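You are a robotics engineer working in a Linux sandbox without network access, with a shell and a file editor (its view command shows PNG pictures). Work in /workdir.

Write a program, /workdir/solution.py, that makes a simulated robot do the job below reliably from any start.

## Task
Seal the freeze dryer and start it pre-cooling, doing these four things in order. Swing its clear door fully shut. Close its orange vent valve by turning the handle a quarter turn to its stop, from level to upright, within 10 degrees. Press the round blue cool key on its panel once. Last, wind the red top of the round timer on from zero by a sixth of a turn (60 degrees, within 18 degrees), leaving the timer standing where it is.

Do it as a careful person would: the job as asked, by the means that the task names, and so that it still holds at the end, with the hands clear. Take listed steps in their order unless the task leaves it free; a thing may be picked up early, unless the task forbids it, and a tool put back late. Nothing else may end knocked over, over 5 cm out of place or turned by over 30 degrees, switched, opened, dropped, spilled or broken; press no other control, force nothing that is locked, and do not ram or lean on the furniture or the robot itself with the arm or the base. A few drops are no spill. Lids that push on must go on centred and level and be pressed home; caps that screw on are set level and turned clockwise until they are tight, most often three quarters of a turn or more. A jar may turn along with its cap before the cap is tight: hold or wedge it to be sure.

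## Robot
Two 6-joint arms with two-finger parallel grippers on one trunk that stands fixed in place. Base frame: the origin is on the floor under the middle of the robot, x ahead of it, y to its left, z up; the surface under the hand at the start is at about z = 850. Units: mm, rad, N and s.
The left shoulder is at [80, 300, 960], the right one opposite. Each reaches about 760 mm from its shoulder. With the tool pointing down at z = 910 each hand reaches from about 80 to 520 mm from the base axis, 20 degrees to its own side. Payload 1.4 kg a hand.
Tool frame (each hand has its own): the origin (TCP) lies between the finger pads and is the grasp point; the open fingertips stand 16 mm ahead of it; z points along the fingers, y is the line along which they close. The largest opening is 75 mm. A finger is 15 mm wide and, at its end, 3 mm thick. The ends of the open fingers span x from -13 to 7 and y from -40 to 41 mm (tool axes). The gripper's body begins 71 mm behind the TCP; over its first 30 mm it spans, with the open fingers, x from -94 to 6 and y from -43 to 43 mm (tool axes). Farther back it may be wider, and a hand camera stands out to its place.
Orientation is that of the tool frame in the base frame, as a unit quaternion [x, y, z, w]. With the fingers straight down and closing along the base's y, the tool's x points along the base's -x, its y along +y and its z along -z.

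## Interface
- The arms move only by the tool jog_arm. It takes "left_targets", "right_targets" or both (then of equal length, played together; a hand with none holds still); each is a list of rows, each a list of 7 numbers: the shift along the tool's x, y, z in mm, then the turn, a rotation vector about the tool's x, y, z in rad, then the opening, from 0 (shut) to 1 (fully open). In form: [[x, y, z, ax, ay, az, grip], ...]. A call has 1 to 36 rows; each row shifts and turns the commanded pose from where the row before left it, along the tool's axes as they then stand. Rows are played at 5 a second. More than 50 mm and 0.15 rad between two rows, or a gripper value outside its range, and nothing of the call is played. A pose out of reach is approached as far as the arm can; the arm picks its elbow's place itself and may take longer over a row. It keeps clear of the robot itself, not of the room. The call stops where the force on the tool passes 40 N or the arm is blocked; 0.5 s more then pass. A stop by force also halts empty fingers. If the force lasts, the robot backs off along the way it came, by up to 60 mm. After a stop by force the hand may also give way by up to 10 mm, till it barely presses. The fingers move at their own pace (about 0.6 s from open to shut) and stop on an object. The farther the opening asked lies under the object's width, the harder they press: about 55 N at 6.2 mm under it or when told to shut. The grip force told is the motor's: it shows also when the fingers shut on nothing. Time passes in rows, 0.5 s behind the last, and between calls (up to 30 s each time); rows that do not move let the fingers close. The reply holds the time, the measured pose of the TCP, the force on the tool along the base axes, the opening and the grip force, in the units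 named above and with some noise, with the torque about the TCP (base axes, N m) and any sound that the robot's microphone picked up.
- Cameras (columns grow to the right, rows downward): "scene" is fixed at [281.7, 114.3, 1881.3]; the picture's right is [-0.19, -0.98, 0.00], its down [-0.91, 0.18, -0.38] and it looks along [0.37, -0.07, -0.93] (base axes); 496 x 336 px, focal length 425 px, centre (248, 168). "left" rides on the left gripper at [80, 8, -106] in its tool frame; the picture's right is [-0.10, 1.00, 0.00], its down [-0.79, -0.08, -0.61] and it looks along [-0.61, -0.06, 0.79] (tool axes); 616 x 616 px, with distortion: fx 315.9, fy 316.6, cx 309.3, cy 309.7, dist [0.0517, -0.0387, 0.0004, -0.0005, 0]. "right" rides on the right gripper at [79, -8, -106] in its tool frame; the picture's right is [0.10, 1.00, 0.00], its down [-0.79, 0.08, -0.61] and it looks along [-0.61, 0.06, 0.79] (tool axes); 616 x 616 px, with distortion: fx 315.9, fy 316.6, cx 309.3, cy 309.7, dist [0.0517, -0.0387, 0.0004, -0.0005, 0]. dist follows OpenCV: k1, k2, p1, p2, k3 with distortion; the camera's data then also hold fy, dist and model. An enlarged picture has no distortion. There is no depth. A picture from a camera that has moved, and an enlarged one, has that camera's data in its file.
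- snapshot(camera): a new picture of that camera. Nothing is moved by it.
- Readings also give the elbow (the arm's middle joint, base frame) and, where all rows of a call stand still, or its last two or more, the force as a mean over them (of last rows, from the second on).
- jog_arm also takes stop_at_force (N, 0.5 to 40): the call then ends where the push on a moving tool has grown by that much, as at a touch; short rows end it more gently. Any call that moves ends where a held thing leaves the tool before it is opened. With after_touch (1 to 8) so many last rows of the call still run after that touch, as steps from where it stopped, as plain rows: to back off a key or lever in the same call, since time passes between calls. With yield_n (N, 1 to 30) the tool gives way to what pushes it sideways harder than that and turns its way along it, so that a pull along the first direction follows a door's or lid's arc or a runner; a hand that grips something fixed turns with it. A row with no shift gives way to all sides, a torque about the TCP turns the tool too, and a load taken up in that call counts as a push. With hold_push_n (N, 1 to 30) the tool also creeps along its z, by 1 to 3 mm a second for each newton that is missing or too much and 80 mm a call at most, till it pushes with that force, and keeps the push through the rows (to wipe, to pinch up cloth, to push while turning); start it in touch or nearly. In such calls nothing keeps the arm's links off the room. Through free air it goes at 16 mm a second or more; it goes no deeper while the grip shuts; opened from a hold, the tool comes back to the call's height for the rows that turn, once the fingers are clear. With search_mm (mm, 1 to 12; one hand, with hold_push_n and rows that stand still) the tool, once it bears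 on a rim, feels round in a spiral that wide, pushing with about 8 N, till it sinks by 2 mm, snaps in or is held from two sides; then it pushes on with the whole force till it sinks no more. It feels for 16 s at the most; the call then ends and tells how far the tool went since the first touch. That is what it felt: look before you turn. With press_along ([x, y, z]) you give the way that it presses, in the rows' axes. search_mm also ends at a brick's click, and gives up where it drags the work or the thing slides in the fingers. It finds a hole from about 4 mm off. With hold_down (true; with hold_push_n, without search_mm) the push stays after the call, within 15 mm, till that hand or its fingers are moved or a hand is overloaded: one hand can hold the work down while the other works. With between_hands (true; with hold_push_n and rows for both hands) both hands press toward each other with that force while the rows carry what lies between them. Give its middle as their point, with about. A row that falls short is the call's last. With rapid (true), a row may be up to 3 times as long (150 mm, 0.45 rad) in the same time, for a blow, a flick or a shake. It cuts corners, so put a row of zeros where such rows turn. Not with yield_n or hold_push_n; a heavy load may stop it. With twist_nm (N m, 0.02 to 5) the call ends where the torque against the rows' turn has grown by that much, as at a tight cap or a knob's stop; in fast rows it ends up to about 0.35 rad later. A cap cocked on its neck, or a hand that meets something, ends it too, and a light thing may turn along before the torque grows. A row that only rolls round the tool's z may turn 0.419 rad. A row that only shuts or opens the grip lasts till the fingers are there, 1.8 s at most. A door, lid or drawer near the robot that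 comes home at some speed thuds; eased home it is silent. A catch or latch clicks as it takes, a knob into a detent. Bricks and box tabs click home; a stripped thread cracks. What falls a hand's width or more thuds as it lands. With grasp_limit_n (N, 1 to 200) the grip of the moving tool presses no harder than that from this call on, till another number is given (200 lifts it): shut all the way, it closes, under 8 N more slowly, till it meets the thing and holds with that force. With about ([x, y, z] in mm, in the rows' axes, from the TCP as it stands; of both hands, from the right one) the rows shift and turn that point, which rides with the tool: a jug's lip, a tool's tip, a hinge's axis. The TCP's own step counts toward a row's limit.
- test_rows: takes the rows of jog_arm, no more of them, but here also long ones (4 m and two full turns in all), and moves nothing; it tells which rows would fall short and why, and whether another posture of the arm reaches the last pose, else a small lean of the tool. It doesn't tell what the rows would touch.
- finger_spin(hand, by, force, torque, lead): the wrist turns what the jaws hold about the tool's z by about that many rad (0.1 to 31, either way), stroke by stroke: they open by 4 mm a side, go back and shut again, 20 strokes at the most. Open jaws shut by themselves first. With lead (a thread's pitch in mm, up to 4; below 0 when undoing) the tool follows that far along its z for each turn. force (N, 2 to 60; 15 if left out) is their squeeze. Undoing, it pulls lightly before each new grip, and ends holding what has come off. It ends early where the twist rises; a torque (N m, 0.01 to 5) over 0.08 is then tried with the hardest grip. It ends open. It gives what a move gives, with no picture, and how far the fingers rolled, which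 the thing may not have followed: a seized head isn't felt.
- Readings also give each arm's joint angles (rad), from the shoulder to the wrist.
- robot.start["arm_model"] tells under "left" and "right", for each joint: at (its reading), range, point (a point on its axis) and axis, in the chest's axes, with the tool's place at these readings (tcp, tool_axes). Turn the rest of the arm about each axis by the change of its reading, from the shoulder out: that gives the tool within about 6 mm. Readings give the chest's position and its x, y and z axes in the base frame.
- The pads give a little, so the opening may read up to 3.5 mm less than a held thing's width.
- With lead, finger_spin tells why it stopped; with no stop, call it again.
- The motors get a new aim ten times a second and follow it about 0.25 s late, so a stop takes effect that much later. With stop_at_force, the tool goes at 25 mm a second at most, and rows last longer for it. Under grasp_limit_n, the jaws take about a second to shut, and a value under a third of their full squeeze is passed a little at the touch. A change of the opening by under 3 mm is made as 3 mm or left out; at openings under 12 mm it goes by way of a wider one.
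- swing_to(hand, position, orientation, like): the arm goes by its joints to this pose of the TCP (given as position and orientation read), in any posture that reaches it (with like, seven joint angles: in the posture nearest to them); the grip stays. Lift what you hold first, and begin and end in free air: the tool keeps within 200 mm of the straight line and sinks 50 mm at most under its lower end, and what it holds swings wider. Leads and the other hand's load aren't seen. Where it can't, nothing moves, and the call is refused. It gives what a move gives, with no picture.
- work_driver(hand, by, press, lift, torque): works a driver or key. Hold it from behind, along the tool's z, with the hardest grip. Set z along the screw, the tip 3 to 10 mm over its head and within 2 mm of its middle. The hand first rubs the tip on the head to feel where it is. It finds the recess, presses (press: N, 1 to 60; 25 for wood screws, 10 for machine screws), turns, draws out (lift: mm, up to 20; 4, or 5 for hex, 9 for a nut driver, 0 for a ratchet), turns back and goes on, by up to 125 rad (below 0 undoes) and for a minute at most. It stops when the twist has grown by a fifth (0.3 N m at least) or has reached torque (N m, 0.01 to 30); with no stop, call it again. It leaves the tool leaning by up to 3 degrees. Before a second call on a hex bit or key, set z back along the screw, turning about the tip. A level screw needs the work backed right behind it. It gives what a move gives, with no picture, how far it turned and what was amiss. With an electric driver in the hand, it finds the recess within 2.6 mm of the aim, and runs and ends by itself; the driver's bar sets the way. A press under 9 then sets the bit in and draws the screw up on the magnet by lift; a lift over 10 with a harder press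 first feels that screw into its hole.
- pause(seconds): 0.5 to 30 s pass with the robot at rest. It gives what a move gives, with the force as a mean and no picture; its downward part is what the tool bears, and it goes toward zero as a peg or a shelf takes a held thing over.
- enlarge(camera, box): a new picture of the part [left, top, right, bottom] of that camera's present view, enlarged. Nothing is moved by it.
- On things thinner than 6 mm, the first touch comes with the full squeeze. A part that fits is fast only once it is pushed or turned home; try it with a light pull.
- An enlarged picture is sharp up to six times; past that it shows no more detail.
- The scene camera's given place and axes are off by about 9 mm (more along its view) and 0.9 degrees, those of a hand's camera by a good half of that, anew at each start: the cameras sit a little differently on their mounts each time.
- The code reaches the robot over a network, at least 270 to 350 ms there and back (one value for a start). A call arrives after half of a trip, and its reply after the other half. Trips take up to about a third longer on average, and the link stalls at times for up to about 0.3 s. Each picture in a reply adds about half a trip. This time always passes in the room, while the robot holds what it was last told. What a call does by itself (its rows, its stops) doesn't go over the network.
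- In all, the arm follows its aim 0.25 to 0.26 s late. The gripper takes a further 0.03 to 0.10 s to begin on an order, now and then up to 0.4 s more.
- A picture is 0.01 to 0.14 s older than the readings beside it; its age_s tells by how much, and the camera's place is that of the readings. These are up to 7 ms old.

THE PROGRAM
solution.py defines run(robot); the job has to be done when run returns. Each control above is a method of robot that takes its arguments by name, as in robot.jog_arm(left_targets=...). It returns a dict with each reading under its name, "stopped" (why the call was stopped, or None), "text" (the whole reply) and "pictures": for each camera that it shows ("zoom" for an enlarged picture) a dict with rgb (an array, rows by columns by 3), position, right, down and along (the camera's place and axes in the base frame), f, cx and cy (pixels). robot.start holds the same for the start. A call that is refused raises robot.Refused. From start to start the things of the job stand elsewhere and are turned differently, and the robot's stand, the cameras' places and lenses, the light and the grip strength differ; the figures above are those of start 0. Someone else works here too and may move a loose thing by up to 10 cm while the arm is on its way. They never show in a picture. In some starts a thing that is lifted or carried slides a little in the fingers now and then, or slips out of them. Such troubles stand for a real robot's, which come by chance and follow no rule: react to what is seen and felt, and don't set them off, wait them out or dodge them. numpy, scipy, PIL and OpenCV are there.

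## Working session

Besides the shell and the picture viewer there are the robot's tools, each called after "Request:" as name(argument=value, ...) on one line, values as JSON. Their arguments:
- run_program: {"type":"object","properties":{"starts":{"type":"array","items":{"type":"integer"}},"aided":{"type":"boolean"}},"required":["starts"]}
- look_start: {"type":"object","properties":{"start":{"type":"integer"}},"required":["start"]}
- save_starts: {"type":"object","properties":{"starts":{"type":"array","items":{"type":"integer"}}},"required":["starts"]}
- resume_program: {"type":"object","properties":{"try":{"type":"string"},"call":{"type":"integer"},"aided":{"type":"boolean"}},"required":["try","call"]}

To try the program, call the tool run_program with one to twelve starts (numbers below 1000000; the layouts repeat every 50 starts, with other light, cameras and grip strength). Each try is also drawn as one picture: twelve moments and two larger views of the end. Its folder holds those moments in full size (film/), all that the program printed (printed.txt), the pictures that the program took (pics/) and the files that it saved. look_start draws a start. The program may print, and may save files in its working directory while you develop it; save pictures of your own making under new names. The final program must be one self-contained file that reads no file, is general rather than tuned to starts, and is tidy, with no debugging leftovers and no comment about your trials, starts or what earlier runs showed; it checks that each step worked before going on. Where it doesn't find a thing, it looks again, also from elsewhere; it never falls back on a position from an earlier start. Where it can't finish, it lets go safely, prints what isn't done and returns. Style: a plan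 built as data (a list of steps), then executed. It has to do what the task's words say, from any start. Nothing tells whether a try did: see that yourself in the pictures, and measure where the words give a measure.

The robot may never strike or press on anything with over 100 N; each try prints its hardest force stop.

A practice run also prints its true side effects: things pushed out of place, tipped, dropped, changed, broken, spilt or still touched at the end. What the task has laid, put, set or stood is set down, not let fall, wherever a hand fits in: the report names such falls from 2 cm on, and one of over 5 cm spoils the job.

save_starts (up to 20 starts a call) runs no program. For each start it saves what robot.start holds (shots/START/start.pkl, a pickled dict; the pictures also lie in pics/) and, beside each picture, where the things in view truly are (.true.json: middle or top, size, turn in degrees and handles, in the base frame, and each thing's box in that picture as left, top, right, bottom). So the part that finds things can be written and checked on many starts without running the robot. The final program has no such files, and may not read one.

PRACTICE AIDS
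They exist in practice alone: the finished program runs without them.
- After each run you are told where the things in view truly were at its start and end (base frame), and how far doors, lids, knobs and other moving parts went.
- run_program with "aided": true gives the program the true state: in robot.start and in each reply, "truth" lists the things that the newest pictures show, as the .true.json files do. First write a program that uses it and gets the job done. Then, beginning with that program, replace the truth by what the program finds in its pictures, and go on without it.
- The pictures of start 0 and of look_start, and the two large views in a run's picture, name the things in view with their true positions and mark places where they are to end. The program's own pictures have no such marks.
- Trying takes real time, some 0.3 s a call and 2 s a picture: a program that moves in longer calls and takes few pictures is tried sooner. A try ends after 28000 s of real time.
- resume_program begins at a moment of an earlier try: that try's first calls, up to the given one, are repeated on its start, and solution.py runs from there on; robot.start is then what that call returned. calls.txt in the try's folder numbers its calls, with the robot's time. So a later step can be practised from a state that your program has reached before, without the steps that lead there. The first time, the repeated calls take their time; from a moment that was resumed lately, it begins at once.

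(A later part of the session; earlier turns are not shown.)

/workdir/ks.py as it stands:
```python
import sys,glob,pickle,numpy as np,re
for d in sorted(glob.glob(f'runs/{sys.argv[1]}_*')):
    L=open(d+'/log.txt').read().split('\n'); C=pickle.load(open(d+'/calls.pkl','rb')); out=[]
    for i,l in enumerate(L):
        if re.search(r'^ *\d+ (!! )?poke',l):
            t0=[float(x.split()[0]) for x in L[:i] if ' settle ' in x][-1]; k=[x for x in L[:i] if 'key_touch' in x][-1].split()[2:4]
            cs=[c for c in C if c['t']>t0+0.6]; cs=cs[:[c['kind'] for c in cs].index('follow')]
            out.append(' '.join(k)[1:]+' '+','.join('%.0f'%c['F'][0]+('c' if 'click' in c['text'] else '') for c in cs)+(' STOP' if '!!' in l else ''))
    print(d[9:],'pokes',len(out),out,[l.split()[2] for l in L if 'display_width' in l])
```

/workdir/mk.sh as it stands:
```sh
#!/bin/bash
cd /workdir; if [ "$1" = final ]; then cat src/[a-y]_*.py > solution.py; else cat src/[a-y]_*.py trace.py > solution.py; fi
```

Request:
run_program(starts=[217,218,219,220,222,223,224,225,226,227,229])

```text
start 217: the program ran to its end; ended at 264 s after 84 calls; force stops 0; side effects: none; picture: runs/050_start217/film.png
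truly, at the start (base frame, mm): freeze dryer door middle [700.0, 179.0, 1030.0], turned to 40.0 degrees (shut 0.0, open 115.0); vent valve middle [775.0, -100.0, 928.0], turned to 90.0 degrees (shut 0.0, open 90.0); cool key middle [796.0, -32.0, 1062.0], slid to -0.0 (shut 0.0, open 2.0); dial middle [582.0, -214.0, 898.0], turned to 0.0 degrees (shut 0.0, open 355.0); kitchen timer middle [582.0, -214.0, 867.0], turned -59.0 degrees; left cupboard door middle [429.0, 264.0, 460.0], turned to 0.0 degrees (shut 0.0, open 108.0); right cupboard door middle [429.0, -164.0, 460.0], turned to 0.0 degrees (shut 0.0, open 108.0)
truly, at the end (base frame, mm): freeze dryer door middle [786.0, 148.0, 1030.0], turned to 0.0 degrees (shut 0.0, open 115.0); vent valve middle [775.0, -100.0, 928.0], turned to -0.0 degrees (shut 0.0, open 90.0); cool key middle [796.0, -32.0, 1062.0], slid to -0.0 (shut 0.0, open 2.0); dial middle [583.0, -214.0, 898.0], turned to 61.4 degrees (shut 0.0, open 355.0); kitchen timer middle [583.0, -214.0, 867.0], turned -61.0 degrees
truly, parts that move: freeze dryer door turns from 0 (shut) to 115 (open) degrees: 40 at the start, 0 to 40 on the way, 0 at the end; vent valve turns from 0 (shut) to 90 (open) degrees: 90 at the start, -0 to 90 on the way, -0 at the end; cool key slides from 0 (shut) to 2 (open) mm: -0 at the start, -0 to 1.1 on the way, -0 at the end; dial turns from 0 (shut) to 355 (open) degrees: 0 at the start, 0 to 63.5 on the way, 61.4 at the end; left cupboard door turns from 0 (shut) to 108 (open) degrees: 0 at the start, 0 to 0 on the way, 0 at the end; right cupboard door turns from 0 (shut) to 108 (open) degrees: 0 at the start, 0 to 0 on the way, 0 at the end; vacuum key slides from 0 (shut) to 2 (open) mm: -0 at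 the start, -0 to -0 on the way, -0 at the end; freeze dryer power switch turns from 11 (shut) to -11 (open) degrees: -11 at the start, -11 to -11 on the way, -11 at the end
All done; the timer is wound by 62 degrees.

start 218: the program ran to its end; ended at 311 s after 106 calls; force stops 0; side effects: none; picture: runs/050_start218/film.png
truly, at the start (base frame, mm): freeze dryer door middle [650.0, 279.0, 1030.0], turned to 40.0 degrees (shut 0.0, open 115.0); vent valve middle [724.0, 0.0, 928.0], turned to 90.0 degrees (shut 0.0, open 90.0); cool key middle [746.0, 68.0, 1062.0], slid to -0.0 (shut 0.0, open 2.0); dial middle [474.0, -144.0, 898.0], turned to 0.0 degrees (shut 0.0, open 355.0); kitchen timer middle [474.0, -144.0, 867.0], turned 62.0 degrees; freeze dryer power switch middle [743.0, 80.0, 920.0], turned to -11.0 degrees (shut 11.0, open -11.0)
truly, at the end (base frame, mm): freeze dryer door middle [736.0, 248.0, 1030.0], turned to 0.0 degrees (shut 0.0, open 115.0); vent valve middle [724.0, 0.0, 928.0], turned to -0.0 degrees (shut 0.0, open 90.0); cool key middle [746.0, 68.0, 1062.0], slid to -0.0 (shut 0.0, open 2.0); dial middle [474.0, -144.0, 898.0], turned to 62.4 degrees (shut 0.0, open 355.0); kitchen timer middle [474.0, -144.0, 867.0], turned 62.0 degrees
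truly, parts that move: freeze dryer door turns from 0 (shut) to 115 (open) degrees: 40 at the start, 0 to 40 on the way, 0 at the end; vent valve turns from 0 (shut) to 90 (open) degrees: 90 at the start, -0 to 90 on the way, -0 at the end; cool key slides from 0 (shut) to 2 (open) mm: -0 at the start, -0 to 1.5 on the way, -0 at the end; dial turns from 0 (shut) to 355 (open) degrees: 0 at the start, 0 to 64.7 on the way, 62.4 at the end; freeze dryer power switch turns from 11 (shut) to -11 (open) degrees: -11 at the start, -11 to -11 on the way, -11 at the end; vacuum key slides from 0 (shut) to 2 (open) mm: -0 at the start, -0 to -0 on the way, -0 at the end; spray bottle trigger turns from 0 (shut) to 20 (open) degrees: -0 at the start, -0 to -0 on the way, -0 at the end
All done; the timer is wound by 60 degrees.

start 219: the program ran to its end; ended at 254 s after 89 calls; force stops 0; side effects: none; picture: runs/050_start219/film.png
truly, at the start (base frame, mm): freeze dryer door middle [650.0, 179.0, 1030.0], turned to 40.0 degrees (shut 0.0, open 115.0); vent valve middle [724.0, -100.0, 928.0], turned to 90.0 degrees (shut 0.0, open 90.0); cool key middle [746.0, -32.0, 1062.0], slid to -0.0 (shut 0.0, open 2.0); dial middle [470.0, -174.0, 898.0], turned to 0.0 degrees (shut 0.0, open 355.0); kitchen timer middle [470.0, -174.0, 867.0], turned 37.0 degrees; vacuum key middle [746.0, -94.0, 1062.0], slid to -0.0 (shut 0.0, open 2.0); freeze dryer power switch middle [743.0, -20.0, 920.0], turned to -11.0 degrees (shut 11.0, open -11.0)
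truly, at the end (base frame, mm): freeze dryer door middle [736.0, 148.0, 1030.0], turned to 0.0 degrees (shut 0.0, open 115.0); vent valve middle [724.0, -100.0, 928.0], turned to -0.0 degrees (shut 0.0, open 90.0); cool key middle [746.0, -32.0, 1062.0], slid to -0.0 (shut 0.0, open 2.0); dial middle [469.0, -173.0, 898.0], turned to 62.4 degrees (shut 0.0, open 355.0); kitchen timer middle [469.0, -173.0, 867.0], turned 37.0 degrees; vacuum key middle [746.0, -94.0, 1062.0], slid to -0.0 (shut 0.0, open 2.0)
truly, parts that move: freeze dryer door turns from 0 (shut) to 115 (open) degrees: 40 at the start, 0 to 40 on the way, 0 at the end; vent valve turns from 0 (shut) to 90 (open) degrees: 90 at the start, -0 to 90 on the way, -0 at the end; cool key slides from 0 (shut) to 2 (open) mm: -0 at the start, -0 to 1.5 on the way, -0 at the end; dial turns from 0 (shut) to 355 (open) degrees: 0 at the start, 0 to 64.4 on the way, 62.4 at the end; vacuum key slides from 0 (shut) to 2 (open) mm: -0 at the start, -0 to -0 on the way, -0 at the end; freeze dryer power switch turns from 11 (shut) to -11 (open) degrees: -11 at the start, -11 to -11 on the way, -11 at the end
All done; the timer is wound by 60 degrees.

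start 220: the program ran to its end; ended at 263 s after 90 calls; force stops 0; side effects: none; picture: runs/050_start220/film.png
truly, at the start (base frame, mm): freeze dryer door middle [700.0, 179.0, 1030.0], turned to 40.0 degrees (shut 0.0, open 115.0); vent valve middle [775.0, -100.0, 928.0], turned to 90.0 degrees (shut 0.0, open 90.0); cool key middle [796.0, -32.0, 1062.0], slid to -0.0 (shut 0.0, open 2.0); dial middle [498.0, -24.0, 898.0], turned to 0.0 degrees (shut 0.0, open 355.0); kitchen timer middle [498.0, -24.0, 867.0], turned 14.0 degrees; left cupboard door middle [429.0, 264.0, 460.0], turned to 0.0 degrees (shut 0.0, open 108.0); right cupboard door middle [429.0, -164.0, 460.0], turned to 0.0 degrees (shut 0.0, open 108.0)
truly, at the end (base frame, mm): freeze dryer door middle [786.0, 148.0, 1030.0], turned to 0.0 degrees (shut 0.0, open 115.0); vent valve middle [775.0, -100.0, 928.0], turned to -0.0 degrees (shut 0.0, open 90.0); cool key middle [796.0, -32.0, 1062.0], slid to -0.0 (shut 0.0, open 2.0); dial middle [498.0, -24.0, 898.0], turned to 62.5 degrees (shut 0.0, open 355.0); kitchen timer middle [498.0, -24.0, 867.0], turned 14.0 degrees
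truly, parts that move: freeze dryer door turns from 0 (shut) to 115 (open) degrees: 40 at the start, 0 to 40 on the way, 0 at the end; vent valve turns from 0 (shut) to 90 (open) degrees: 90 at the start, -0 to 90 on the way, -0 at the end; cool key slides from 0 (shut) to 2 (open) mm: -0 at the start, -0 to 1.5 on the way, -0 at the end; dial turns from 0 (shut) to 355 (open) degrees: 0 at the start, 0 to 64.4 on the way, 62.5 at the end; left cupboard door turns from 0 (shut) to 108 (open) degrees: 0 at the start, 0 to 0 on the way, 0 at the end; right cupboard door turns from 0 (shut) to 108 (open) degrees: 0 at the start, 0 to 0 on the way, 0 at the end; vacuum key slides from 0 (shut) to 2 (open) mm: -0 at the start, -0 to -0 on the way, -0 at the end; freeze dryer power switch turns from 11 (shut) to -11 (open) degrees: -11 at the start, -11 to -11 on the way, -11 at the end
All done; the timer is wound by 59 degrees.

start 222: the program ran to its end; ended at 255 s after 88 calls; force stops 0; side effects: none; picture: runs/050_start222/film.png
truly, at the start (base frame, mm): freeze dryer door middle [650.0, 129.0, 1030.0], turned to 40.0 degrees (shut 0.0, open 115.0); vent valve middle [724.0, -150.0, 928.0], turned to 90.0 degrees (shut 0.0, open 90.0); cool key middle [746.0, -82.0, 1062.0], slid to -0.0 (shut 0.0, open 2.0); dial middle [588.0, -227.0, 898.0], turned to 0.0 degrees (shut 0.0, open 355.0); kitchen timer middle [588.0, -227.0, 867.0], turned 77.0 degrees; freeze dryer power switch middle [743.0, -70.0, 920.0], turned to -11.0 degrees (shut 11.0, open -11.0); vacuum key middle [746.0, -144.0, 1062.0], slid to -0.0 (shut 0.0, open 2.0); right cupboard door middle [379.0, -214.0, 460.0], turned to 0.0 degrees (shut 0.0, open 108.0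); left cupboard door middle [379.0, 214.0, 460.0], turned to 0.0 degrees (shut 0.0, open 108.0)
truly, at the end (base frame, mm): freeze dryer door middle [736.0, 98.0, 1030.0], turned to 0.0 degrees (shut 0.0, open 115.0); vent valve middle [724.0, -150.0, 928.0], turned to -0.0 degrees (shut 0.0, open 90.0); cool key middle [746.0, -82.0, 1062.0], slid to -0.0 (shut 0.0, open 2.0); dial middle [588.0, -226.0, 898.0], turned to 61.6 degrees (shut 0.0, open 355.0); kitchen timer middle [588.0, -226.0, 867.0], turned 75.0 degrees; vacuum key middle [746.0, -144.0, 1062.0], slid to -0.0 (shut 0.0, open 2.0)
truly, parts that move: freeze dryer door turns from 0 (shut) to 115 (open) degrees: 40 at the start, 0 to 40 on the way, 0 at the end; vent valve turns from 0 (shut) to 90 (open) degrees: 90 at the start, -0 to 90 on the way, -0 at the end; cool key slides from 0 (shut) to 2 (open) mm: -0 at the start, -0 to 1.5 on the way, -0 at the end; dial turns from 0 (shut) to 355 (open) degrees: 0 at the start, 0 to 63.7 on the way, 61.6 at the end; freeze dryer power switch turns from 11 (shut) to -11 (open) degrees: -11 at the start, -11 to -11 on the way, -11 at the end; vacuum key slides from 0 (shut) to 2 (open) mm: -0 at the start, -0 to -0 on the way, -0 at the end; right cupboard door turns from 0 (shut) to 108 (open) degrees: 0 at the start, 0 to 0 on the way, 0 at the end; left cupboard door turns from 0 (shut) to 108 (open) degrees: 0 at the start, 0 to 0 on the way, 0 at the end
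All done; the timer is wound by 61 degrees.

start 223: the program ran to its end; ended at 258 s after 86 calls; force stops 0; side effects: none; picture: runs/050_start223/film.png
truly, at the start (base frame, mm): freeze dryer door middle [650.0, 229.0, 1030.0], turned to 40.0 degrees (shut 0.0, open 115.0); vent valve middle [724.0, -50.0, 928.0], turned to 90.0 degrees (shut 0.0, open 90.0); cool key middle [746.0, 18.0, 1062.0], slid to -0.0 (shut 0.0, open 2.0); dial middle [381.0, 82.0, 898.0], turned to 0.0 degrees (shut 0.0, open 355.0); kitchen timer middle [381.0, 82.0, 867.0], turned 85.0 degrees; freeze dryer power switch middle [743.0, 30.0, 920.0], turned to -11.0 degrees (shut 11.0, open -11.0)
truly, at the end (base frame, mm): freeze dryer door middle [736.0, 198.0, 1030.0], turned to 0.0 degrees (shut 0.0, open 115.0); vent valve middle [724.0, -50.0, 928.0], turned to -0.0 degrees (shut 0.0, open 90.0); cool key middle [746.0, 18.0, 1062.0], slid to -0.0 (shut 0.0, open 2.0); dial middle [381.0, 83.0, 898.0], turned to 62.8 degrees (shut 0.0, open 355.0); kitchen timer middle [381.0, 83.0, 867.0], turned 84.0 degrees
truly, parts that move: freeze dryer door turns from 0 (shut) to 115 (open) degrees: 40 at the start, 0 to 40 on the way, 0 at the end; vent valve turns from 0 (shut) to 90 (open) degrees: 90 at the start, -0 to 90 on the way, -0 at the end; cool key slides from 0 (shut) to 2 (open) mm: -0 at the start, -0 to 1.5 on the way, -0 at the end; dial turns from 0 (shut) to 355 (open) degrees: 0 at the start, 0 to 64.5 on the way, 62.8 at the end; freeze dryer power switch turns from 11 (shut) to -11 (open) degrees: -11 at the start, -11 to -11 on the way, -11 at the end; vacuum key slides from 0 (shut) to 2 (open) mm: -0 at the start,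 -0 to -0 on the way, -0 at the end
All done; the timer is wound by 61 degrees.

start 224: the program ran to its end; ended at 262 s after 89 calls; force stops 0; side effects: none; picture: runs/050_start224/film.png
truly, at the start (base frame, mm): freeze dryer door middle [650.0, 129.0, 1030.0], turned to 40.0 degrees (shut 0.0, open 115.0); vent valve middle [724.0, -150.0, 928.0], turned to 90.0 degrees (shut 0.0, open 90.0); cool key middle [746.0, -82.0, 1062.0], slid to -0.0 (shut 0.0, open 2.0); dial middle [560.0, -73.0, 898.0], turned to 0.0 degrees (shut 0.0, open 355.0); kitchen timer middle [560.0, -73.0, 867.0], turned 51.0 degrees; freeze dryer power switch middle [743.0, -70.0, 920.0], turned to -11.0 degrees (shut 11.0, open -11.0); vacuum key middle [746.0, -144.0, 1062.0], slid to -0.0 (shut 0.0, open 2.0)
truly, at the end (base frame, mm): freeze dryer door middle [736.0, 98.0, 1030.0], turned to 0.0 degrees (shut 0.0, open 115.0); vent valve middle [724.0, -150.0, 928.0], turned to -0.0 degrees (shut 0.0, open 90.0); cool key middle [746.0, -82.0, 1062.0], slid to -0.0 (shut 0.0, open 2.0); dial middle [560.0, -73.0, 898.0], turned to 62.7 degrees (shut 0.0, open 355.0); kitchen timer middle [560.0, -73.0, 867.0], turned 51.0 degrees; vacuum key middle [746.0, -144.0, 1062.0], slid to -0.0 (shut 0.0, open 2.0)
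truly, parts that move: freeze dryer door turns from 0 (shut) to 115 (open) degrees: 40 at the start, 0 to 40 on the way, 0 at the end; vent valve turns from 0 (shut) to 90 (open) degrees: 90 at the start, -0 to 90 on the way, -0 at the end; cool key slides from 0 (shut) to 2 (open) mm: -0 at the start, -0 to 1.5 on the way, -0 at the end; dial turns from 0 (shut) to 355 (open) degrees: 0 at the start, 0 to 64.9 on the way, 62.7 at the end; freeze dryer power switch turns from 11 (shut) to -11 (open) degrees: -11 at the start, -11 to -11 on the way, -11 at the end; vacuum key slides from 0 (shut) to 2 (open) mm: -0 at the start, -0 to -0 on the way, -0 at the end
All done; the timer is wound by 61 degrees.

start 225: the program ran to its end; ended at 289 s after 92 calls; force stops 0; side effects: none; picture: runs/050_start225/film.png
truly, at the start (base frame, mm): freeze dryer door middle [650.0, 179.0, 1030.0], turned to 40.0 degrees (shut 0.0, open 115.0); vent valve middle [724.0, -100.0, 928.0], turned to 90.0 degrees (shut 0.0, open 90.0); cool key middle [746.0, -32.0, 1062.0], slid to -0.0 (shut 0.0, open 2.0); dial middle [406.0, -111.0, 898.0], turned to 0.0 degrees (shut 0.0, open 355.0); kitchen timer middle [406.0, -111.0, 867.0], turned 17.0 degrees; vacuum key middle [746.0, -94.0, 1062.0], slid to -0.0 (shut 0.0, open 2.0); freeze dryer power switch middle [743.0, -20.0, 920.0], turned to -11.0 degrees (shut 11.0, open -11.0)
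truly, at the end (base frame, mm): freeze dryer door middle [736.0, 148.0, 1030.0], turned to 0.0 degrees (shut 0.0, open 115.0); vent valve middle [724.0, -100.0, 928.0], turned to -0.0 degrees (shut 0.0, open 90.0); cool key middle [746.0, -32.0, 1062.0], slid to -0.0 (shut 0.0, open 2.0); dial middle [405.0, -110.0, 898.0], turned to 62.9 degrees (shut 0.0, open 355.0); kitchen timer middle [405.0, -110.0, 867.0], turned 17.0 degrees; vacuum key middle [746.0, -94.0, 1062.0], slid to -0.0 (shut 0.0, open 2.0)
truly, parts that move: freeze dryer door turns from 0 (shut) to 115 (open) degrees: 40 at the start, 0 to 40 on the way, 0 at the end; vent valve turns from 0 (shut) to 90 (open) degrees: 90 at the start, -0 to 90 on the way, -0 at the end; cool key slides from 0 (shut) to 2 (open) mm: -0 at the start, -0 to 1.5 on the way, -0 at the end; dial turns from 0 (shut) to 355 (open) degrees: 0 at the start, 0 to 64.8 on the way, 62.9 at the end; vacuum key slides from 0 (shut) to 2 (open) mm: -0 at the start, -0 to -0 on the way, -0 at the end; freeze dryer power switch turns from 11 (shut) to -11 (open) degrees: -11 at the start, -11 to -11 on the way, -11 at the end; first manifold knob turns from 0 (shut) to 180 (open) degrees: 0 at the start, 0 to 0 on the way, 0 at the end; second manifold knob turns from 0 (shut) to 180 (open) degrees: 0 at the start, 0 to 0 on the way, 0 at the end
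All done; the timer is wound by 61 degrees.

start 226: the program ran to its end; ended at 274 s after 89 calls; force stops 0; side effects: none; picture: runs/050_start226/film.png
truly, at the start (base frame, mm): freeze dryer door middle [650.0, 229.0, 1030.0], turned to 40.0 degrees (shut 0.0, open 115.0); vent valve middle [724.0, -50.0, 928.0], turned to 90.0 degrees (shut 0.0, open 90.0); cool key middle [746.0, 18.0, 1062.0], slid to -0.0 (shut 0.0, open 2.0); dial middle [570.0, -339.0, 898.0], turned to 0.0 degrees (shut 0.0, open 355.0); kitchen timer middle [570.0, -339.0, 867.0], turned -138.0 degrees; freeze dryer power switch middle [743.0, 30.0, 920.0], turned to -11.0 degrees (shut 11.0, open -11.0)
truly, at the end (base frame, mm): freeze dryer door middle [736.0, 198.0, 1030.0], turned to 0.0 degrees (shut 0.0, open 115.0); vent valve middle [724.0, -50.0, 928.0], turned to -0.0 degrees (shut 0.0, open 90.0); cool key middle [746.0, 18.0, 1062.0], slid to -0.0 (shut 0.0, open 2.0); dial middle [570.0, -338.0, 898.0], turned to 63.5 degrees (shut 0.0, open 355.0); kitchen timer middle [570.0, -338.0, 867.0], turned -139.0 degrees
truly, parts that move: freeze dryer door turns from 0 (shut) to 115 (open) degrees: 40 at the start, 0 to 40 on the way, 0 at the end; vent valve turns from 0 (shut) to 90 (open) degrees: 90 at the start, -0 to 90 on the way, -0 at the end; cool key slides from 0 (shut) to 2 (open) mm: -0 at the start, -0 to 1.5 on the way, -0 at the end; dial turns from 0 (shut) to 355 (open) degrees: 0 at the start, 0 to 65.3 on the way, 63.5 at the end; freeze dryer power switch turns from 11 (shut) to -11 (open) degrees: -11 at the start, -11 to -11 on the way, -11 at the end; vacuum key slides from 0 (shut) to 2 (open) mm: -0 at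 the start, -0 to -0 on the way, -0 at the end; spray bottle trigger turns from 0 (shut) to 20 (open) degrees: -0 at the start, -0 to -0 on the way, -0 at the end
All done; the timer is wound by 61 degrees.

start 227: the program ran to its end; ended at 258 s after 88 calls; force stops 0; side effects: none; picture: runs/050_start227/film.png
truly, at the start (base frame, mm): freeze dryer door middle [650.0, 179.0, 1030.0], turned to 40.0 degrees (shut 0.0, open 115.0); vent valve middle [724.0, -100.0, 928.0], turned to 90.0 degrees (shut 0.0, open 90.0); cool key middle [746.0, -32.0, 1062.0], slid to -0.0 (shut 0.0, open 2.0); dial middle [393.0, -116.0, 898.0], turned to 0.0 degrees (shut 0.0, open 355.0); kitchen timer middle [393.0, -116.0, 867.0], turned -168.0 degrees; vacuum key middle [746.0, -94.0, 1062.0], slid to -0.0 (shut 0.0, open 2.0); freeze dryer power switch middle [743.0, -20.0, 920.0], turned to -11.0 degrees (shut 11.0, open -11.0)
truly, at the end (base frame, mm): freeze dryer door middle [736.0, 148.0, 1030.0], turned to 0.0 degrees (shut 0.0, open 115.0); vent valve middle [724.0, -100.0, 928.0], turned to -0.0 degrees (shut 0.0, open 90.0); cool key middle [746.0, -32.0, 1062.0], slid to -0.0 (shut 0.0, open 2.0); dial middle [392.0, -115.0, 898.0], turned to 62.9 degrees (shut 0.0, open 355.0); kitchen timer middle [392.0, -115.0, 867.0], turned -168.0 degrees; vacuum key middle [746.0, -94.0, 1062.0], slid to -0.0 (shut 0.0, open 2.0)
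truly, parts that move: freeze dryer door turns from 0 (shut) to 115 (open) degrees: 40 at the start, 0 to 40 on the way, 0 at the end; vent valve turns from 0 (shut) to 90 (open) degrees: 90 at the start, -0 to 90 on the way, -0 at the end; cool key slides from 0 (shut) to 2 (open) mm: -0 at the start, -0 to 1.5 on the way, -0 at the end; dial turns from 0 (shut) to 355 (open) degrees: 0 at the start, 0 to 64.8 on the way, 62.9 at the end; vacuum key slides from 0 (shut) to 2 (open) mm: -0 at the start, -0 to -0 on the way, -0 at the end; freeze dryer power switch turns from 11 (shut) to -11 (open) degrees: -11 at the start, -11 to -11 on the way, -11 at the end
All done; the timer is wound by 60 degrees.

start 229: the program ran to its end; ended at 290 s after 92 calls; force stops 0; side effects: none; picture: runs/050_start229/film.png
truly, at the start (base frame, mm): freeze dryer door middle [650.0, 229.0, 1030.0], turned to 40.0 degrees (shut 0.0, open 115.0); vent valve middle [724.0, -50.0, 928.0], turned to 90.0 degrees (shut 0.0, open 90.0); cool key middle [746.0, 18.0, 1062.0], slid to -0.0 (shut 0.0, open 2.0); dial middle [358.0, -15.0, 898.0], turned to 0.0 degrees (shut 0.0, open 355.0); freeze dryer power switch middle [743.0, 30.0, 920.0], turned to -11.0 degrees (shut 11.0, open -11.0)
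truly, at the end (base frame, mm): freeze dryer door middle [736.0, 198.0, 1030.0], turned to 0.0 degrees (shut 0.0, open 115.0); vent valve middle [724.0, -50.0, 928.0], turned to 1.5 degrees (shut 0.0, open 90.0); cool key middle [746.0, 18.0, 1062.0], slid to -0.0 (shut 0.0, open 2.0); dial middle [357.0, -15.0, 898.0], turned to 62.6 degrees (shut 0.0, open 355.0)
truly, parts that move: freeze dryer door turns from 0 (shut) to 115 (open) degrees: 40 at the start, 0 to 40 on the way, 0 at the end; vent valve turns from 0 (shut) to 90 (open) degrees: 90 at the start, -0 to 90 on the way, 1.5 at the end; cool key slides from 0 (shut) to 2 (open) mm: -0 at the start, -0 to 1.5 on the way, -0 at the end; dial turns from 0 (shut) to 355 (open) degrees: 0 at the start, 0 to 64.5 on the way, 62.6 at the end; freeze dryer power switch turns from 11 (shut) to -11 (open) degrees: -11 at the start, -11 to -11 on the way, -11 at the end; vacuum key slides from 0 (shut) to 2 (open) mm: -0 at the start, -0 to -0 on the way, -0 at the end; spray bottle trigger turns from 0 (shut) to 20 (open) degrees: -0 at the start, -0 to -0 on the way, -0 at the end
All done; the timer is wound by 61 degrees.
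```

```bash
cd /workdir && python ks.py 050; grep -l timer_slide runs/049*/log.txt runs/050*/log.txt runs/04[67]*/log.txt; grep -h '!!' runs/049*/log.txt runs/050*/log.txt | head; ./mk.sh final; tail -5 solution.py; wc -l solution.py
```

```text
start217 pokes 1 ['right 75.0 -10c,11'] ['0.81']
start218 pokes 1 ['left 0 -22c,7'] ['None', '0.81']
start219 pokes 1 ['right 0 -22c,8'] ['0.85']
start220 pokes 1 ['right 0 -21c,13'] ['0.81']
start222 pokes 1 ['right 0 -21c,7'] ['0.81']
start223 pokes 1 ['right 0 -23c,7'] ['0.86']
start224 pokes 1 ['right 0 -26c,7'] ['0.86']
start225 pokes 1 ['left 0 -17c,8'] ['0.80']
start226 pokes 1 ['left 0 -22c,5'] ['0.82']
start227 pokes 1 ['right 0 -19c,7'] ['0.81']
start229 pokes 1 ['left 0 -21c,8'] ['0.87']
runs/046_start121/log.txt
runs/046_start30/log.txt
runs/046_start31/log.txt
runs/046_start32/log.txt
runs/046_start33/log.txt
runs/046_start34/log.txt
runs/046_start35/log.txt
runs/046_start36/log.txt
runs/046_start37/log.txt
runs/046_start38/log.txt
runs/046_start39/log.txt
runs/047_start115/log.txt
runs/047_start121/log.txt
runs/047_start171/log.txt
            print("Not done:", ", ".join(step.name for step in PLAN[index:]))
            break
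    else:
        print(f"All done; the timer is wound by {job.wound:.0f} degrees.")
    job.stand_clear()
1563 solution.py
```

Request:
run_program(starts=[40,41,42,43,44,45,46,47,48,49])

```text
start 40: the program ran to its end; ended at 267 s after 88 calls; force stops 0; side effects: none; picture: runs/051_start40/film.png
truly, at the start (base frame, mm): freeze dryer door middle [700.0, 179.0, 1030.0], turned to 40.0 degrees (shut 0.0, open 115.0); vent valve middle [775.0, -100.0, 928.0], turned to 90.0 degrees (shut 0.0, open 90.0); cool key middle [796.0, -32.0, 1062.0], slid to -0.0 (shut 0.0, open 2.0); dial middle [461.0, 172.0, 898.0], turned to 0.0 degrees (shut 0.0, open 355.0); kitchen timer middle [461.0, 172.0, 867.0], turned -74.0 degrees; left cupboard door middle [429.0, 264.0, 460.0], turned to 0.0 degrees (shut 0.0, open 108.0); right cupboard door middle [429.0, -164.0, 460.0], turned to 0.0 degrees (shut 0.0, open 108.0)
truly, at the end (base frame, mm): freeze dryer door middle [786.0, 148.0, 1030.0], turned to 0.0 degrees (shut 0.0, open 115.0); vent valve middle [775.0, -100.0, 928.0], turned to -0.0 degrees (shut 0.0, open 90.0); cool key middle [796.0, -32.0, 1062.0], slid to -0.0 (shut 0.0, open 2.0); dial middle [461.0, 173.0, 898.0], turned to 62.1 degrees (shut 0.0, open 355.0); kitchen timer middle [461.0, 173.0, 867.0], turned -75.0 degrees
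truly, parts that move: freeze dryer door turns from 0 (shut) to 115 (open) degrees: 40 at the start, 0 to 40 on the way, 0 at the end; vent valve turns from 0 (shut) to 90 (open) degrees: 90 at the start, -0 to 90 on the way, -0 at the end; cool key slides from 0 (shut) to 2 (open) mm: -0 at the start, -0 to 1.5 on the way, -0 at the end; dial turns from 0 (shut) to 355 (open) degrees: 0 at the start, 0 to 64 on the way, 62.1 at the end; left cupboard door turns from 0 (shut) to 108 (open) degrees: 0 at the start, 0 to 0 on the way, 0 at the end; right cupboard door turns from 0 (shut) to 108 (open) degrees: 0 at the start, 0 to 0 on the way, 0 at the end; vacuum key slides from 0 (shut) to 2 (open) mm: -0 at the start, -0 to -0 on the way, -0 at the end; freeze dryer power switch turns from 11 (shut) to -11 (open) degrees: -11 at the start, -11 to -11 on the way, -11 at the end
All done; the timer is wound by 60 degrees.

start 41: the program ran to its end; ended at 247 s after 86 calls; force stops 0; side effects: none; picture: runs/051_start41/film.png
truly, at the start (base frame, mm): freeze dryer door middle [650.0, 179.0, 1030.0], turned to 40.0 degrees (shut 0.0, open 115.0); vent valve middle [724.0, -100.0, 928.0], turned to 90.0 degrees (shut 0.0, open 90.0); cool key middle [746.0, -32.0, 1062.0], slid to -0.0 (shut 0.0, open 2.0); dial middle [459.0, -58.0, 898.0], turned to 0.0 degrees (shut 0.0, open 355.0); kitchen timer middle [459.0, -58.0, 867.0], turned -38.0 degrees; vacuum key middle [746.0, -94.0, 1062.0], slid to -0.0 (shut 0.0, open 2.0); freeze dryer power switch middle [743.0, -20.0, 920.0], turned to -11.0 degrees (shut 11.0, open -11.0)
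truly, at the end (base frame, mm): freeze dryer door middle [736.0, 148.0, 1030.0], turned to 0.0 degrees (shut 0.0, open 115.0); vent valve middle [724.0, -100.0, 928.0], turned to -0.0 degrees (shut 0.0, open 90.0); cool key middle [746.0, -32.0, 1062.0], slid to -0.0 (shut 0.0, open 2.0); dial middle [457.0, -57.0, 898.0], turned to 62.9 degrees (shut 0.0, open 355.0); kitchen timer middle [457.0, -57.0, 867.0], turned -38.0 degrees; vacuum key middle [746.0, -94.0, 1062.0], slid to -0.0 (shut 0.0, open 2.0)
truly, parts that move: freeze dryer door turns from 0 (shut) to 115 (open) degrees: 40 at the start, 0 to 40 on the way, 0 at the end; vent valve turns from 0 (shut) to 90 (open) degrees: 90 at the start, -0 to 90 on the way, -0 at the end; cool key slides from 0 (shut) to 2 (open) mm: -0 at the start, -0 to 1.5 on the way, -0 at the end; dial turns from 0 (shut) to 355 (open) degrees: 0 at the start, 0 to 64.8 on the way, 62.9 at the end; vacuum key slides from 0 (shut) to 2 (open) mm: -0 at the start, -0 to -0 on the way, -0 at the end; freeze dryer power switch turns from 11 (shut) to -11 (open) degrees: -11 at the start, -11 to -11 on the way, -11 at the end
All done; the timer is wound by 64 degrees.

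start 42: the program ran to its end; ended at 281 s after 98 calls; force stops 0; side effects: none; picture: runs/051_start42/film.png
truly, at the start (base frame, mm): freeze dryer door middle [650.0, 179.0, 1030.0], turned to 40.0 degrees (shut 0.0, open 115.0); vent valve middle [724.0, -100.0, 928.0], turned to 90.0 degrees (shut 0.0, open 90.0); cool key middle [746.0, -32.0, 1062.0], slid to -0.0 (shut 0.0, open 2.0); dial middle [519.0, 31.0, 898.0], turned to 0.0 degrees (shut 0.0, open 355.0); kitchen timer middle [519.0, 31.0, 867.0], turned -72.0 degrees; vacuum key middle [746.0, -94.0, 1062.0], slid to -0.0 (shut 0.0, open 2.0); freeze dryer power switch middle [743.0, -20.0, 920.0], turned to -11.0 degrees (shut 11.0, open -11.0)
truly, at the end (base frame, mm): freeze dryer door middle [736.0, 148.0, 1030.0], turned to 0.0 degrees (shut 0.0, open 115.0); vent valve middle [724.0, -100.0, 928.0], turned to -0.0 degrees (shut 0.0, open 90.0); cool key middle [746.0, -32.0, 1062.0], slid to -0.0 (shut 0.0, open 2.0); dial middle [519.0, 33.0, 898.0], turned to 62.5 degrees (shut 0.0, open 355.0); kitchen timer middle [519.0, 33.0, 867.0], turned -73.0 degrees; vacuum key middle [746.0, -94.0, 1062.0], slid to -0.0 (shut 0.0, open 2.0)
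truly, parts that move: freeze dryer door turns from 0 (shut) to 115 (open) degrees: 40 at the start, 0 to 40 on the way, 0 at the end; vent valve turns from 0 (shut) to 90 (open) degrees: 90 at the start, -0 to 90 on the way, -0 at the end; cool key slides from 0 (shut) to 2 (open) mm: -0 at the start, -0 to 1.5 on the way, -0 at the end; dial turns from 0 (shut) to 355 (open) degrees: 0 at the start, 0 to 64.7 on the way, 62.5 at the end; vacuum key slides from 0 (shut) to 2 (open) mm: -0 at the start, -0 to -0 on the way, -0 at the end; freeze dryer power switch turns from 11 (shut) to -11 (open) degrees: -11 at the start, -11 to -11 on the way, -11 at the end
All done; the timer is wound by 61 degrees.

start 43: the program ran to its end; ended at 246 s after 85 calls; force stops 0; side effects: none; picture: runs/051_start43/film.png
truly, at the start (base frame, mm): freeze dryer door middle [650.0, 229.0, 1030.0], turned to 40.0 degrees (shut 0.0, open 115.0); vent valve middle [724.0, -50.0, 928.0], turned to 90.0 degrees (shut 0.0, open 90.0); cool key middle [746.0, 18.0, 1062.0], slid to -0.0 (shut 0.0, open 2.0); dial middle [409.0, -135.0, 898.0], turned to 0.0 degrees (shut 0.0, open 355.0); kitchen timer middle [409.0, -135.0, 867.0], turned 123.0 degrees; freeze dryer power switch middle [743.0, 30.0, 920.0], turned to -11.0 degrees (shut 11.0, open -11.0)
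truly, at the end (base frame, mm): freeze dryer door middle [736.0, 198.0, 1030.0], turned to 0.0 degrees (shut 0.0, open 115.0); vent valve middle [724.0, -50.0, 928.0], turned to -0.0 degrees (shut 0.0, open 90.0); cool key middle [746.0, 18.0, 1062.0], slid to -0.0 (shut 0.0, open 2.0); dial middle [409.0, -135.0, 898.0], turned to 62.4 degrees (shut 0.0, open 355.0); kitchen timer middle [409.0, -135.0, 867.0], turned 123.0 degrees
truly, parts that move: freeze dryer door turns from 0 (shut) to 115 (open) degrees: 40 at the start, 0 to 40 on the way, 0 at the end; vent valve turns from 0 (shut) to 90 (open) degrees: 90 at the start, -0 to 90 on the way, -0 at the end; cool key slides from 0 (shut) to 2 (open) mm: -0 at the start, -0 to 1.5 on the way, -0 at the end; dial turns from 0 (shut) to 355 (open) degrees: 0 at the start, 0 to 64.2 on the way, 62.4 at the end; freeze dryer power switch turns from 11 (shut) to -11 (open) degrees: -11 at the start, -11 to -11 on the way, -11 at the end; vacuum key slides from 0 (shut) to 2 (open) mm: -0 at the start, -0 to -0 on the way, -0 at the end
All done; the timer is wound by 60 degrees.

start 44: the program ran to its end; ended at 280 s after 95 calls; force stops 0; side effects: none; picture: runs/051_start44/film.png
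truly, at the start (base frame, mm): freeze dryer door middle [650.0, 179.0, 1030.0], turned to 40.0 degrees (shut 0.0, open 115.0); vent valve middle [724.0, -100.0, 928.0], turned to 90.0 degrees (shut 0.0, open 90.0); cool key middle [746.0, -32.0, 1062.0], slid to -0.0 (shut 0.0, open 2.0); dial middle [577.0, 19.0, 898.0], turned to 0.0 degrees (shut 0.0, open 355.0); kitchen timer middle [577.0, 19.0, 867.0], turned 143.0 degrees; vacuum key middle [746.0, -94.0, 1062.0], slid to -0.0 (shut 0.0, open 2.0); freeze dryer power switch middle [743.0, -20.0, 920.0], turned to -11.0 degrees (shut 11.0, open -11.0)
truly, at the end (base frame, mm): freeze dryer door middle [736.0, 148.0, 1030.0], turned to 0.0 degrees (shut 0.0, open 115.0); vent valve middle [724.0, -100.0, 928.0], turned to -0.0 degrees (shut 0.0, open 90.0); cool key middle [746.0, -32.0, 1062.0], slid to -0.0 (shut 0.0, open 2.0); dial middle [579.0, 19.0, 898.0], turned to 60.6 degrees (shut 0.0, open 355.0); kitchen timer middle [579.0, 19.0, 867.0], turned 140.0 degrees; vacuum key middle [746.0, -94.0, 1062.0], slid to -0.0 (shut 0.0, open 2.0)
truly, parts that move: freeze dryer door turns from 0 (shut) to 115 (open) degrees: 40 at the start, 0 to 40 on the way, 0 at the end; vent valve turns from 0 (shut) to 90 (open) degrees: 90 at the start, -0 to 90 on the way, -0 at the end; cool key slides from 0 (shut) to 2 (open) mm: -0 at the start, -0 to 1.5 on the way, -0 at the end; dial turns from 0 (shut) to 355 (open) degrees: 0 at the start, 0 to 62.8 on the way, 60.6 at the end; vacuum key slides from 0 (shut) to 2 (open) mm: -0 at the start, -0 to -0 on the way, -0 at the end; freeze dryer power switch turns from 11 (shut) to -11 (open) degrees: -11 at the start, -11 to -11 on the way, -11 at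 the end
All done; the timer is wound by 62 degrees.

start 45: the program ran to its end; ended at 269 s after 93 calls; force stops 0; side effects: none; picture: runs/051_start45/film.png
truly, at the start (base frame, mm): freeze dryer door middle [650.0, 179.0, 1030.0], turned to 40.0 degrees (shut 0.0, open 115.0); vent valve middle [724.0, -100.0, 928.0], turned to 90.0 degrees (shut 0.0, open 90.0); cool key middle [746.0, -32.0, 1062.0], slid to -0.0 (shut 0.0, open 2.0); dial middle [660.0, -205.0, 898.0], turned to 0.0 degrees (shut 0.0, open 355.0); kitchen timer middle [660.0, -205.0, 867.0], turned -134.0 degrees; vacuum key middle [746.0, -94.0, 1062.0], slid to -0.0 (shut 0.0, open 2.0); freeze dryer power switch middle [743.0, -20.0, 920.0], turned to -11.0 degrees (shut 11.0, open -11.0)
truly, at the end (base frame, mm): freeze dryer door middle [736.0, 148.0, 1030.0], turned to 0.0 degrees (shut 0.0, open 115.0); vent valve middle [724.0, -100.0, 928.0], turned to -0.0 degrees (shut 0.0, open 90.0); cool key middle [746.0, -32.0, 1062.0], slid to -0.0 (shut 0.0, open 2.0); dial middle [662.0, -201.0, 898.0], turned to 57.4 degrees (shut 0.0, open 355.0); kitchen timer middle [662.0, -201.0, 867.0], turned -139.0 degrees; vacuum key middle [746.0, -94.0, 1062.0], slid to -0.0 (shut 0.0, open 2.0)
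truly, parts that move: freeze dryer door turns from 0 (shut) to 115 (open) degrees: 40 at the start, 0 to 40 on the way, 0 at the end; vent valve turns from 0 (shut) to 90 (open) degrees: 90 at the start, -0 to 90 on the way, -0 at the end; cool key slides from 0 (shut) to 2 (open) mm: -0 at the start, -0 to 1.5 on the way, -0 at the end; dial turns from 0 (shut) to 355 (open) degrees: 0 at the start, 0 to 59.7 on the way, 57.4 at the end; vacuum key slides from 0 (shut) to 2 (open) mm: -0 at the start, -0 to -0 on the way, -0 at the end; freeze dryer power switch turns from 11 (shut) to -11 (open) degrees: -11 at the start, -11 to -11 on the way, -11 at the end
All done; the timer is wound by 61 degrees.

start 46: the program ran to its end; ended at 256 s after 92 calls; force stops 0; side effects: none; picture: runs/051_start46/film.png
truly, at the start (base frame, mm): freeze dryer door middle [650.0, 129.0, 1030.0], turned to 40.0 degrees (shut 0.0, open 115.0); vent valve middle [724.0, -150.0, 928.0], turned to 90.0 degrees (shut 0.0, open 90.0); cool key middle [746.0, -82.0, 1062.0], slid to -0.0 (shut 0.0, open 2.0); dial middle [506.0, -75.0, 898.0], turned to 0.0 degrees (shut 0.0, open 355.0); kitchen timer middle [506.0, -75.0, 867.0], turned 126.0 degrees; freeze dryer power switch middle [743.0, -70.0, 920.0], turned to -11.0 degrees (shut 11.0, open -11.0); vacuum key middle [746.0, -144.0, 1062.0], slid to -0.0 (shut 0.0, open 2.0)
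truly, at the end (base frame, mm): freeze dryer door middle [736.0, 98.0, 1030.0], turned to 0.0 degrees (shut 0.0, open 115.0); vent valve middle [724.0, -150.0, 928.0], turned to -0.0 degrees (shut 0.0, open 90.0); cool key middle [746.0, -82.0, 1062.0], slid to -0.0 (shut 0.0, open 2.0); dial middle [505.0, -74.0, 898.0], turned to 62.7 degrees (shut 0.0, open 355.0); kitchen timer middle [505.0, -74.0, 867.0], turned 125.0 degrees; vacuum key middle [746.0, -144.0, 1062.0], slid to -0.0 (shut 0.0, open 2.0)
truly, parts that move: freeze dryer door turns from 0 (shut) to 115 (open) degrees: 40 at the start, 0 to 40 on the way, 0 at the end; vent valve turns from 0 (shut) to 90 (open) degrees: 90 at the start, -0 to 90 on the way, -0 at the end; cool key slides from 0 (shut) to 2 (open) mm: -0 at the start, -0 to 1.5 on the way, -0 at the end; dial turns from 0 (shut) to 355 (open) degrees: 0 at the start, 0 to 65 on the way, 62.7 at the end; freeze dryer power switch turns from 11 (shut) to -11 (open) degrees: -11 at the start, -11 to -11 on the way, -11 at the end; vacuum key slides from 0 (shut) to 2 (open) mm: -0 at the start, -0 to -0 on the way, -0 at the end
All done; the timer is wound by 61 degrees.

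start 47: the program ran to its end; ended at 280 s after 88 calls; force stops 0; side effects: none; picture: runs/051_start47/film.png
truly, at the start (base frame, mm): freeze dryer door middle [650.0, 229.0, 1030.0], turned to 40.0 degrees (shut 0.0, open 115.0); vent valve middle [724.0, -50.0, 928.0], turned to 90.0 degrees (shut 0.0, open 90.0); cool key middle [746.0, 18.0, 1062.0], slid to -0.0 (shut 0.0, open 2.0); dial middle [341.0, 83.0, 898.0], turned to 0.0 degrees (shut 0.0, open 355.0); kitchen timer middle [341.0, 83.0, 867.0], turned 72.0 degrees; left cupboard door middle [379.0, 314.0, 460.0], turned to 0.0 degrees (shut 0.0, open 108.0); freeze dryer power switch middle [743.0, 30.0, 920.0], turned to -11.0 degrees (shut 11.0, open -11.0)
truly, at the end (base frame, mm): freeze dryer door middle [736.0, 198.0, 1030.0], turned to 0.0 degrees (shut 0.0, open 115.0); vent valve middle [724.0, -50.0, 928.0], turned to -0.0 degrees (shut 0.0, open 90.0); cool key middle [746.0, 18.0, 1062.0], slid to -0.0 (shut 0.0, open 2.0); dial middle [341.0, 84.0, 898.0], turned to 62.5 degrees (shut 0.0, open 355.0); kitchen timer middle [341.0, 84.0, 867.0], turned 71.0 degrees
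truly, parts that move: freeze dryer door turns from 0 (shut) to 115 (open) degrees: 40 at the start, 0 to 40 on the way, 0 at the end; vent valve turns from 0 (shut) to 90 (open) degrees: 90 at the start, -0 to 90 on the way, -0 at the end; cool key slides from 0 (shut) to 2 (open) mm: -0 at the start, -0 to 1.5 on the way, -0 at the end; dial turns from 0 (shut) to 355 (open) degrees: 0 at the start, 0 to 64.1 on the way, 62.5 at the end; left cupboard door turns from 0 (shut) to 108 (open) degrees: 0 at the start, 0 to 0 on the way, 0 at the end; freeze dryer power switch turns from 11 (shut) to -11 (open) degrees: -11 at the start, -11 to -11 on the way, -11 at the end; vacuum key slides from 0 (shut) to 2 (open) mm: -0 at the start, -0 to -0 on the way, -0 at the end; spray bottle trigger turns from 0 (shut) to 20 (open) degrees: -0 at the start, -0 to -0 on the way, -0 at the end
All done; the timer is wound by 61 degrees.

start 48: the program ran to its end; ended at 270 s after 93 calls; force stops 0; side effects: none; picture: runs/051_start48/film.png
truly, at the start (base frame, mm): freeze dryer door middle [650.0, 179.0, 1030.0], turned to 40.0 degrees (shut 0.0, open 115.0); vent valve middle [724.0, -100.0, 928.0], turned to 90.0 degrees (shut 0.0, open 90.0); cool key middle [746.0, -32.0, 1062.0], slid to -0.0 (shut 0.0, open 2.0); dial middle [527.0, -10.0, 898.0], turned to 0.0 degrees (shut 0.0, open 355.0); kitchen timer middle [527.0, -10.0, 867.0], turned -93.0 degrees; vacuum key middle [746.0, -94.0, 1062.0], slid to -0.0 (shut 0.0, open 2.0); freeze dryer power switch middle [743.0, -20.0, 920.0], turned to -11.0 degrees (shut 11.0, open -11.0)
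truly, at the end (base frame, mm): freeze dryer door middle [736.0, 148.0, 1030.0], turned to -0.0 degrees (shut 0.0, open 115.0); vent valve middle [724.0, -100.0, 928.0], turned to -0.0 degrees (shut 0.0, open 90.0); cool key middle [746.0, -32.0, 1062.0], slid to -0.0 (shut 0.0, open 2.0); dial middle [526.0, -10.0, 898.0], turned to 62.5 degrees (shut 0.0, open 355.0); kitchen timer middle [526.0, -10.0, 867.0], turned -94.0 degrees; vacuum key middle [746.0, -94.0, 1062.0], slid to -0.0 (shut 0.0, open 2.0)
truly, parts that move: freeze dryer door turns from 0 (shut) to 115 (open) degrees: 40 at the start, 0 to 40 on the way, -0 at the end; vent valve turns from 0 (shut) to 90 (open) degrees: 90 at the start, -0 to 90 on the way, -0 at the end; cool key slides from 0 (shut) to 2 (open) mm: -0 at the start, -0 to 1.5 on the way, -0 at the end; dial turns from 0 (shut) to 355 (open) degrees: 0 at the start, 0 to 64.7 on the way, 62.5 at the end; vacuum key slides from 0 (shut) to 2 (open) mm: -0 at the start, -0 to -0 on the way, -0 at the end; freeze dryer power switch turns from 11 (shut) to -11 (open) degrees: -11 at the start, -11 to -11 on the way, -11 at the end
All done; the timer is wound by 61 degrees.

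start 49: the program ran to its end; ended at 276 s after 95 calls; force stops 0; side effects: none; picture: runs/051_start49/film.png
truly, at the start (base frame, mm): freeze dryer door middle [700.0, 129.0, 1030.0], turned to 40.0 degrees (shut 0.0, open 115.0); vent valve middle [775.0, -150.0, 928.0], turned to 90.0 degrees (shut 0.0, open 90.0); cool key middle [796.0, -82.0, 1062.0], slid to -0.0 (shut 0.0, open 2.0); dial middle [688.0, -106.0, 898.0], turned to 0.0 degrees (shut 0.0, open 355.0); kitchen timer middle [688.0, -106.0, 867.0], turned 54.0 degrees; right cupboard door middle [429.0, -214.0, 460.0], turned to 0.0 degrees (shut 0.0, open 108.0); left cupboard door middle [429.0, 214.0, 460.0], turned to 0.0 degrees (shut 0.0, open 108.0)
truly, at the end (base frame, mm): freeze dryer door middle [786.0, 98.0, 1030.0], turned to 0.0 degrees (shut 0.0, open 115.0); vent valve middle [775.0, -150.0, 928.0], turned to -0.0 degrees (shut 0.0, open 90.0); cool key middle [796.0, -82.0, 1062.0], slid to -0.0 (shut 0.0, open 2.0); dial middle [687.0, -101.0, 898.0], turned to 58.9 degrees (shut 0.0, open 355.0); kitchen timer middle [687.0, -101.0, 867.0], turned 50.0 degrees
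truly, parts that move: freeze dryer door turns from 0 (shut) to 115 (open) degrees: 40 at the start, 0 to 40 on the way, 0 at the end; vent valve turns from 0 (shut) to 90 (open) degrees: 90 at the start, -0 to 90 on the way, -0 at the end; cool key slides from 0 (shut) to 2 (open) mm: -0 at the start, -0 to 1.5 on the way, -0 at the end; dial turns from 0 (shut) to 355 (open) degrees: 0 at the start, 0 to 61.2 on the way, 58.9 at the end; right cupboard door turns from 0 (shut) to 108 (open) degrees: 0 at the start, 0 to 0 on the way, 0 at the end; left cupboard door turns from 0 (shut) to 108 (open) degrees: 0 at the start, 0 to 0 on the way, 0 at the end; vacuum key slides from 0 (shut) to 2 (open) mm: -0 at the start, -0 to -0 on the way, -0 at the end; freeze dryer power switch turns from 11 (shut) to -11 (open) degrees: -11 at the start, -11 to -11 on the way, -11 at the end
All done; the timer is wound by 60 degrees.
```

```bash
cd /workdir && cat src/[a-y]_*.py | cmp - solution.py && echo "solution.py = final build"; ls runs/051_start40 runs/051_start40/pics | head -60; head -5 runs/051_start40/calls.txt | cut -c1-300; cat runs/051_start4*/printed.txt
```

```text
solution.py = final build
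runs/051_start40:
calls.txt
film
film.png
pics
printed.txt
solution.py

runs/051_start40/pics:
000_left.json
000_left.png
000_right.json
000_right.png
000_scene.json
000_scene.png
005_left.json
005_left.png
009_left.json
009_left.png
014_right.json
014_right.png
015_scene.json
015_scene.png
035_left.json
035_left.png
041_right.json
041_right.png
045_right.json
045_right.png
046_scene.json
046_scene.png
052_right.json
052_right.png
053_scene.json
053_scene.png
068_right.json
068_right.png
072_right.json
072_right.png
076_right.json
076_right.png
079_right.json
079_right.png
088_right.json
088_right.png
089_scene.json
089_scene.png
094_left.json
094_left.png
099_left.json
099_left.png
102_left.json
102_left.png
111_left.json
111_left.png
1 2.2 s jog_arm
2 8.5 s jog_arm
3 10.4 s pause
4 10.7 s snapshot
5 13.8 s jog_arm
All done; the timer is wound by 60 degrees.
All done; the timer is wound by 64 degrees.
All done; the timer is wound by 61 degrees.
All done; the timer is wound by 60 degrees.
All done; the timer is wound by 62 degrees.
All done; the timer is wound by 61 degrees.
All done; the timer is wound by 61 degrees.
All done; the timer is wound by 61 degrees.
All done; the timer is wound by 61 degrees.
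All done; the timer is wound by 60 degrees.
```

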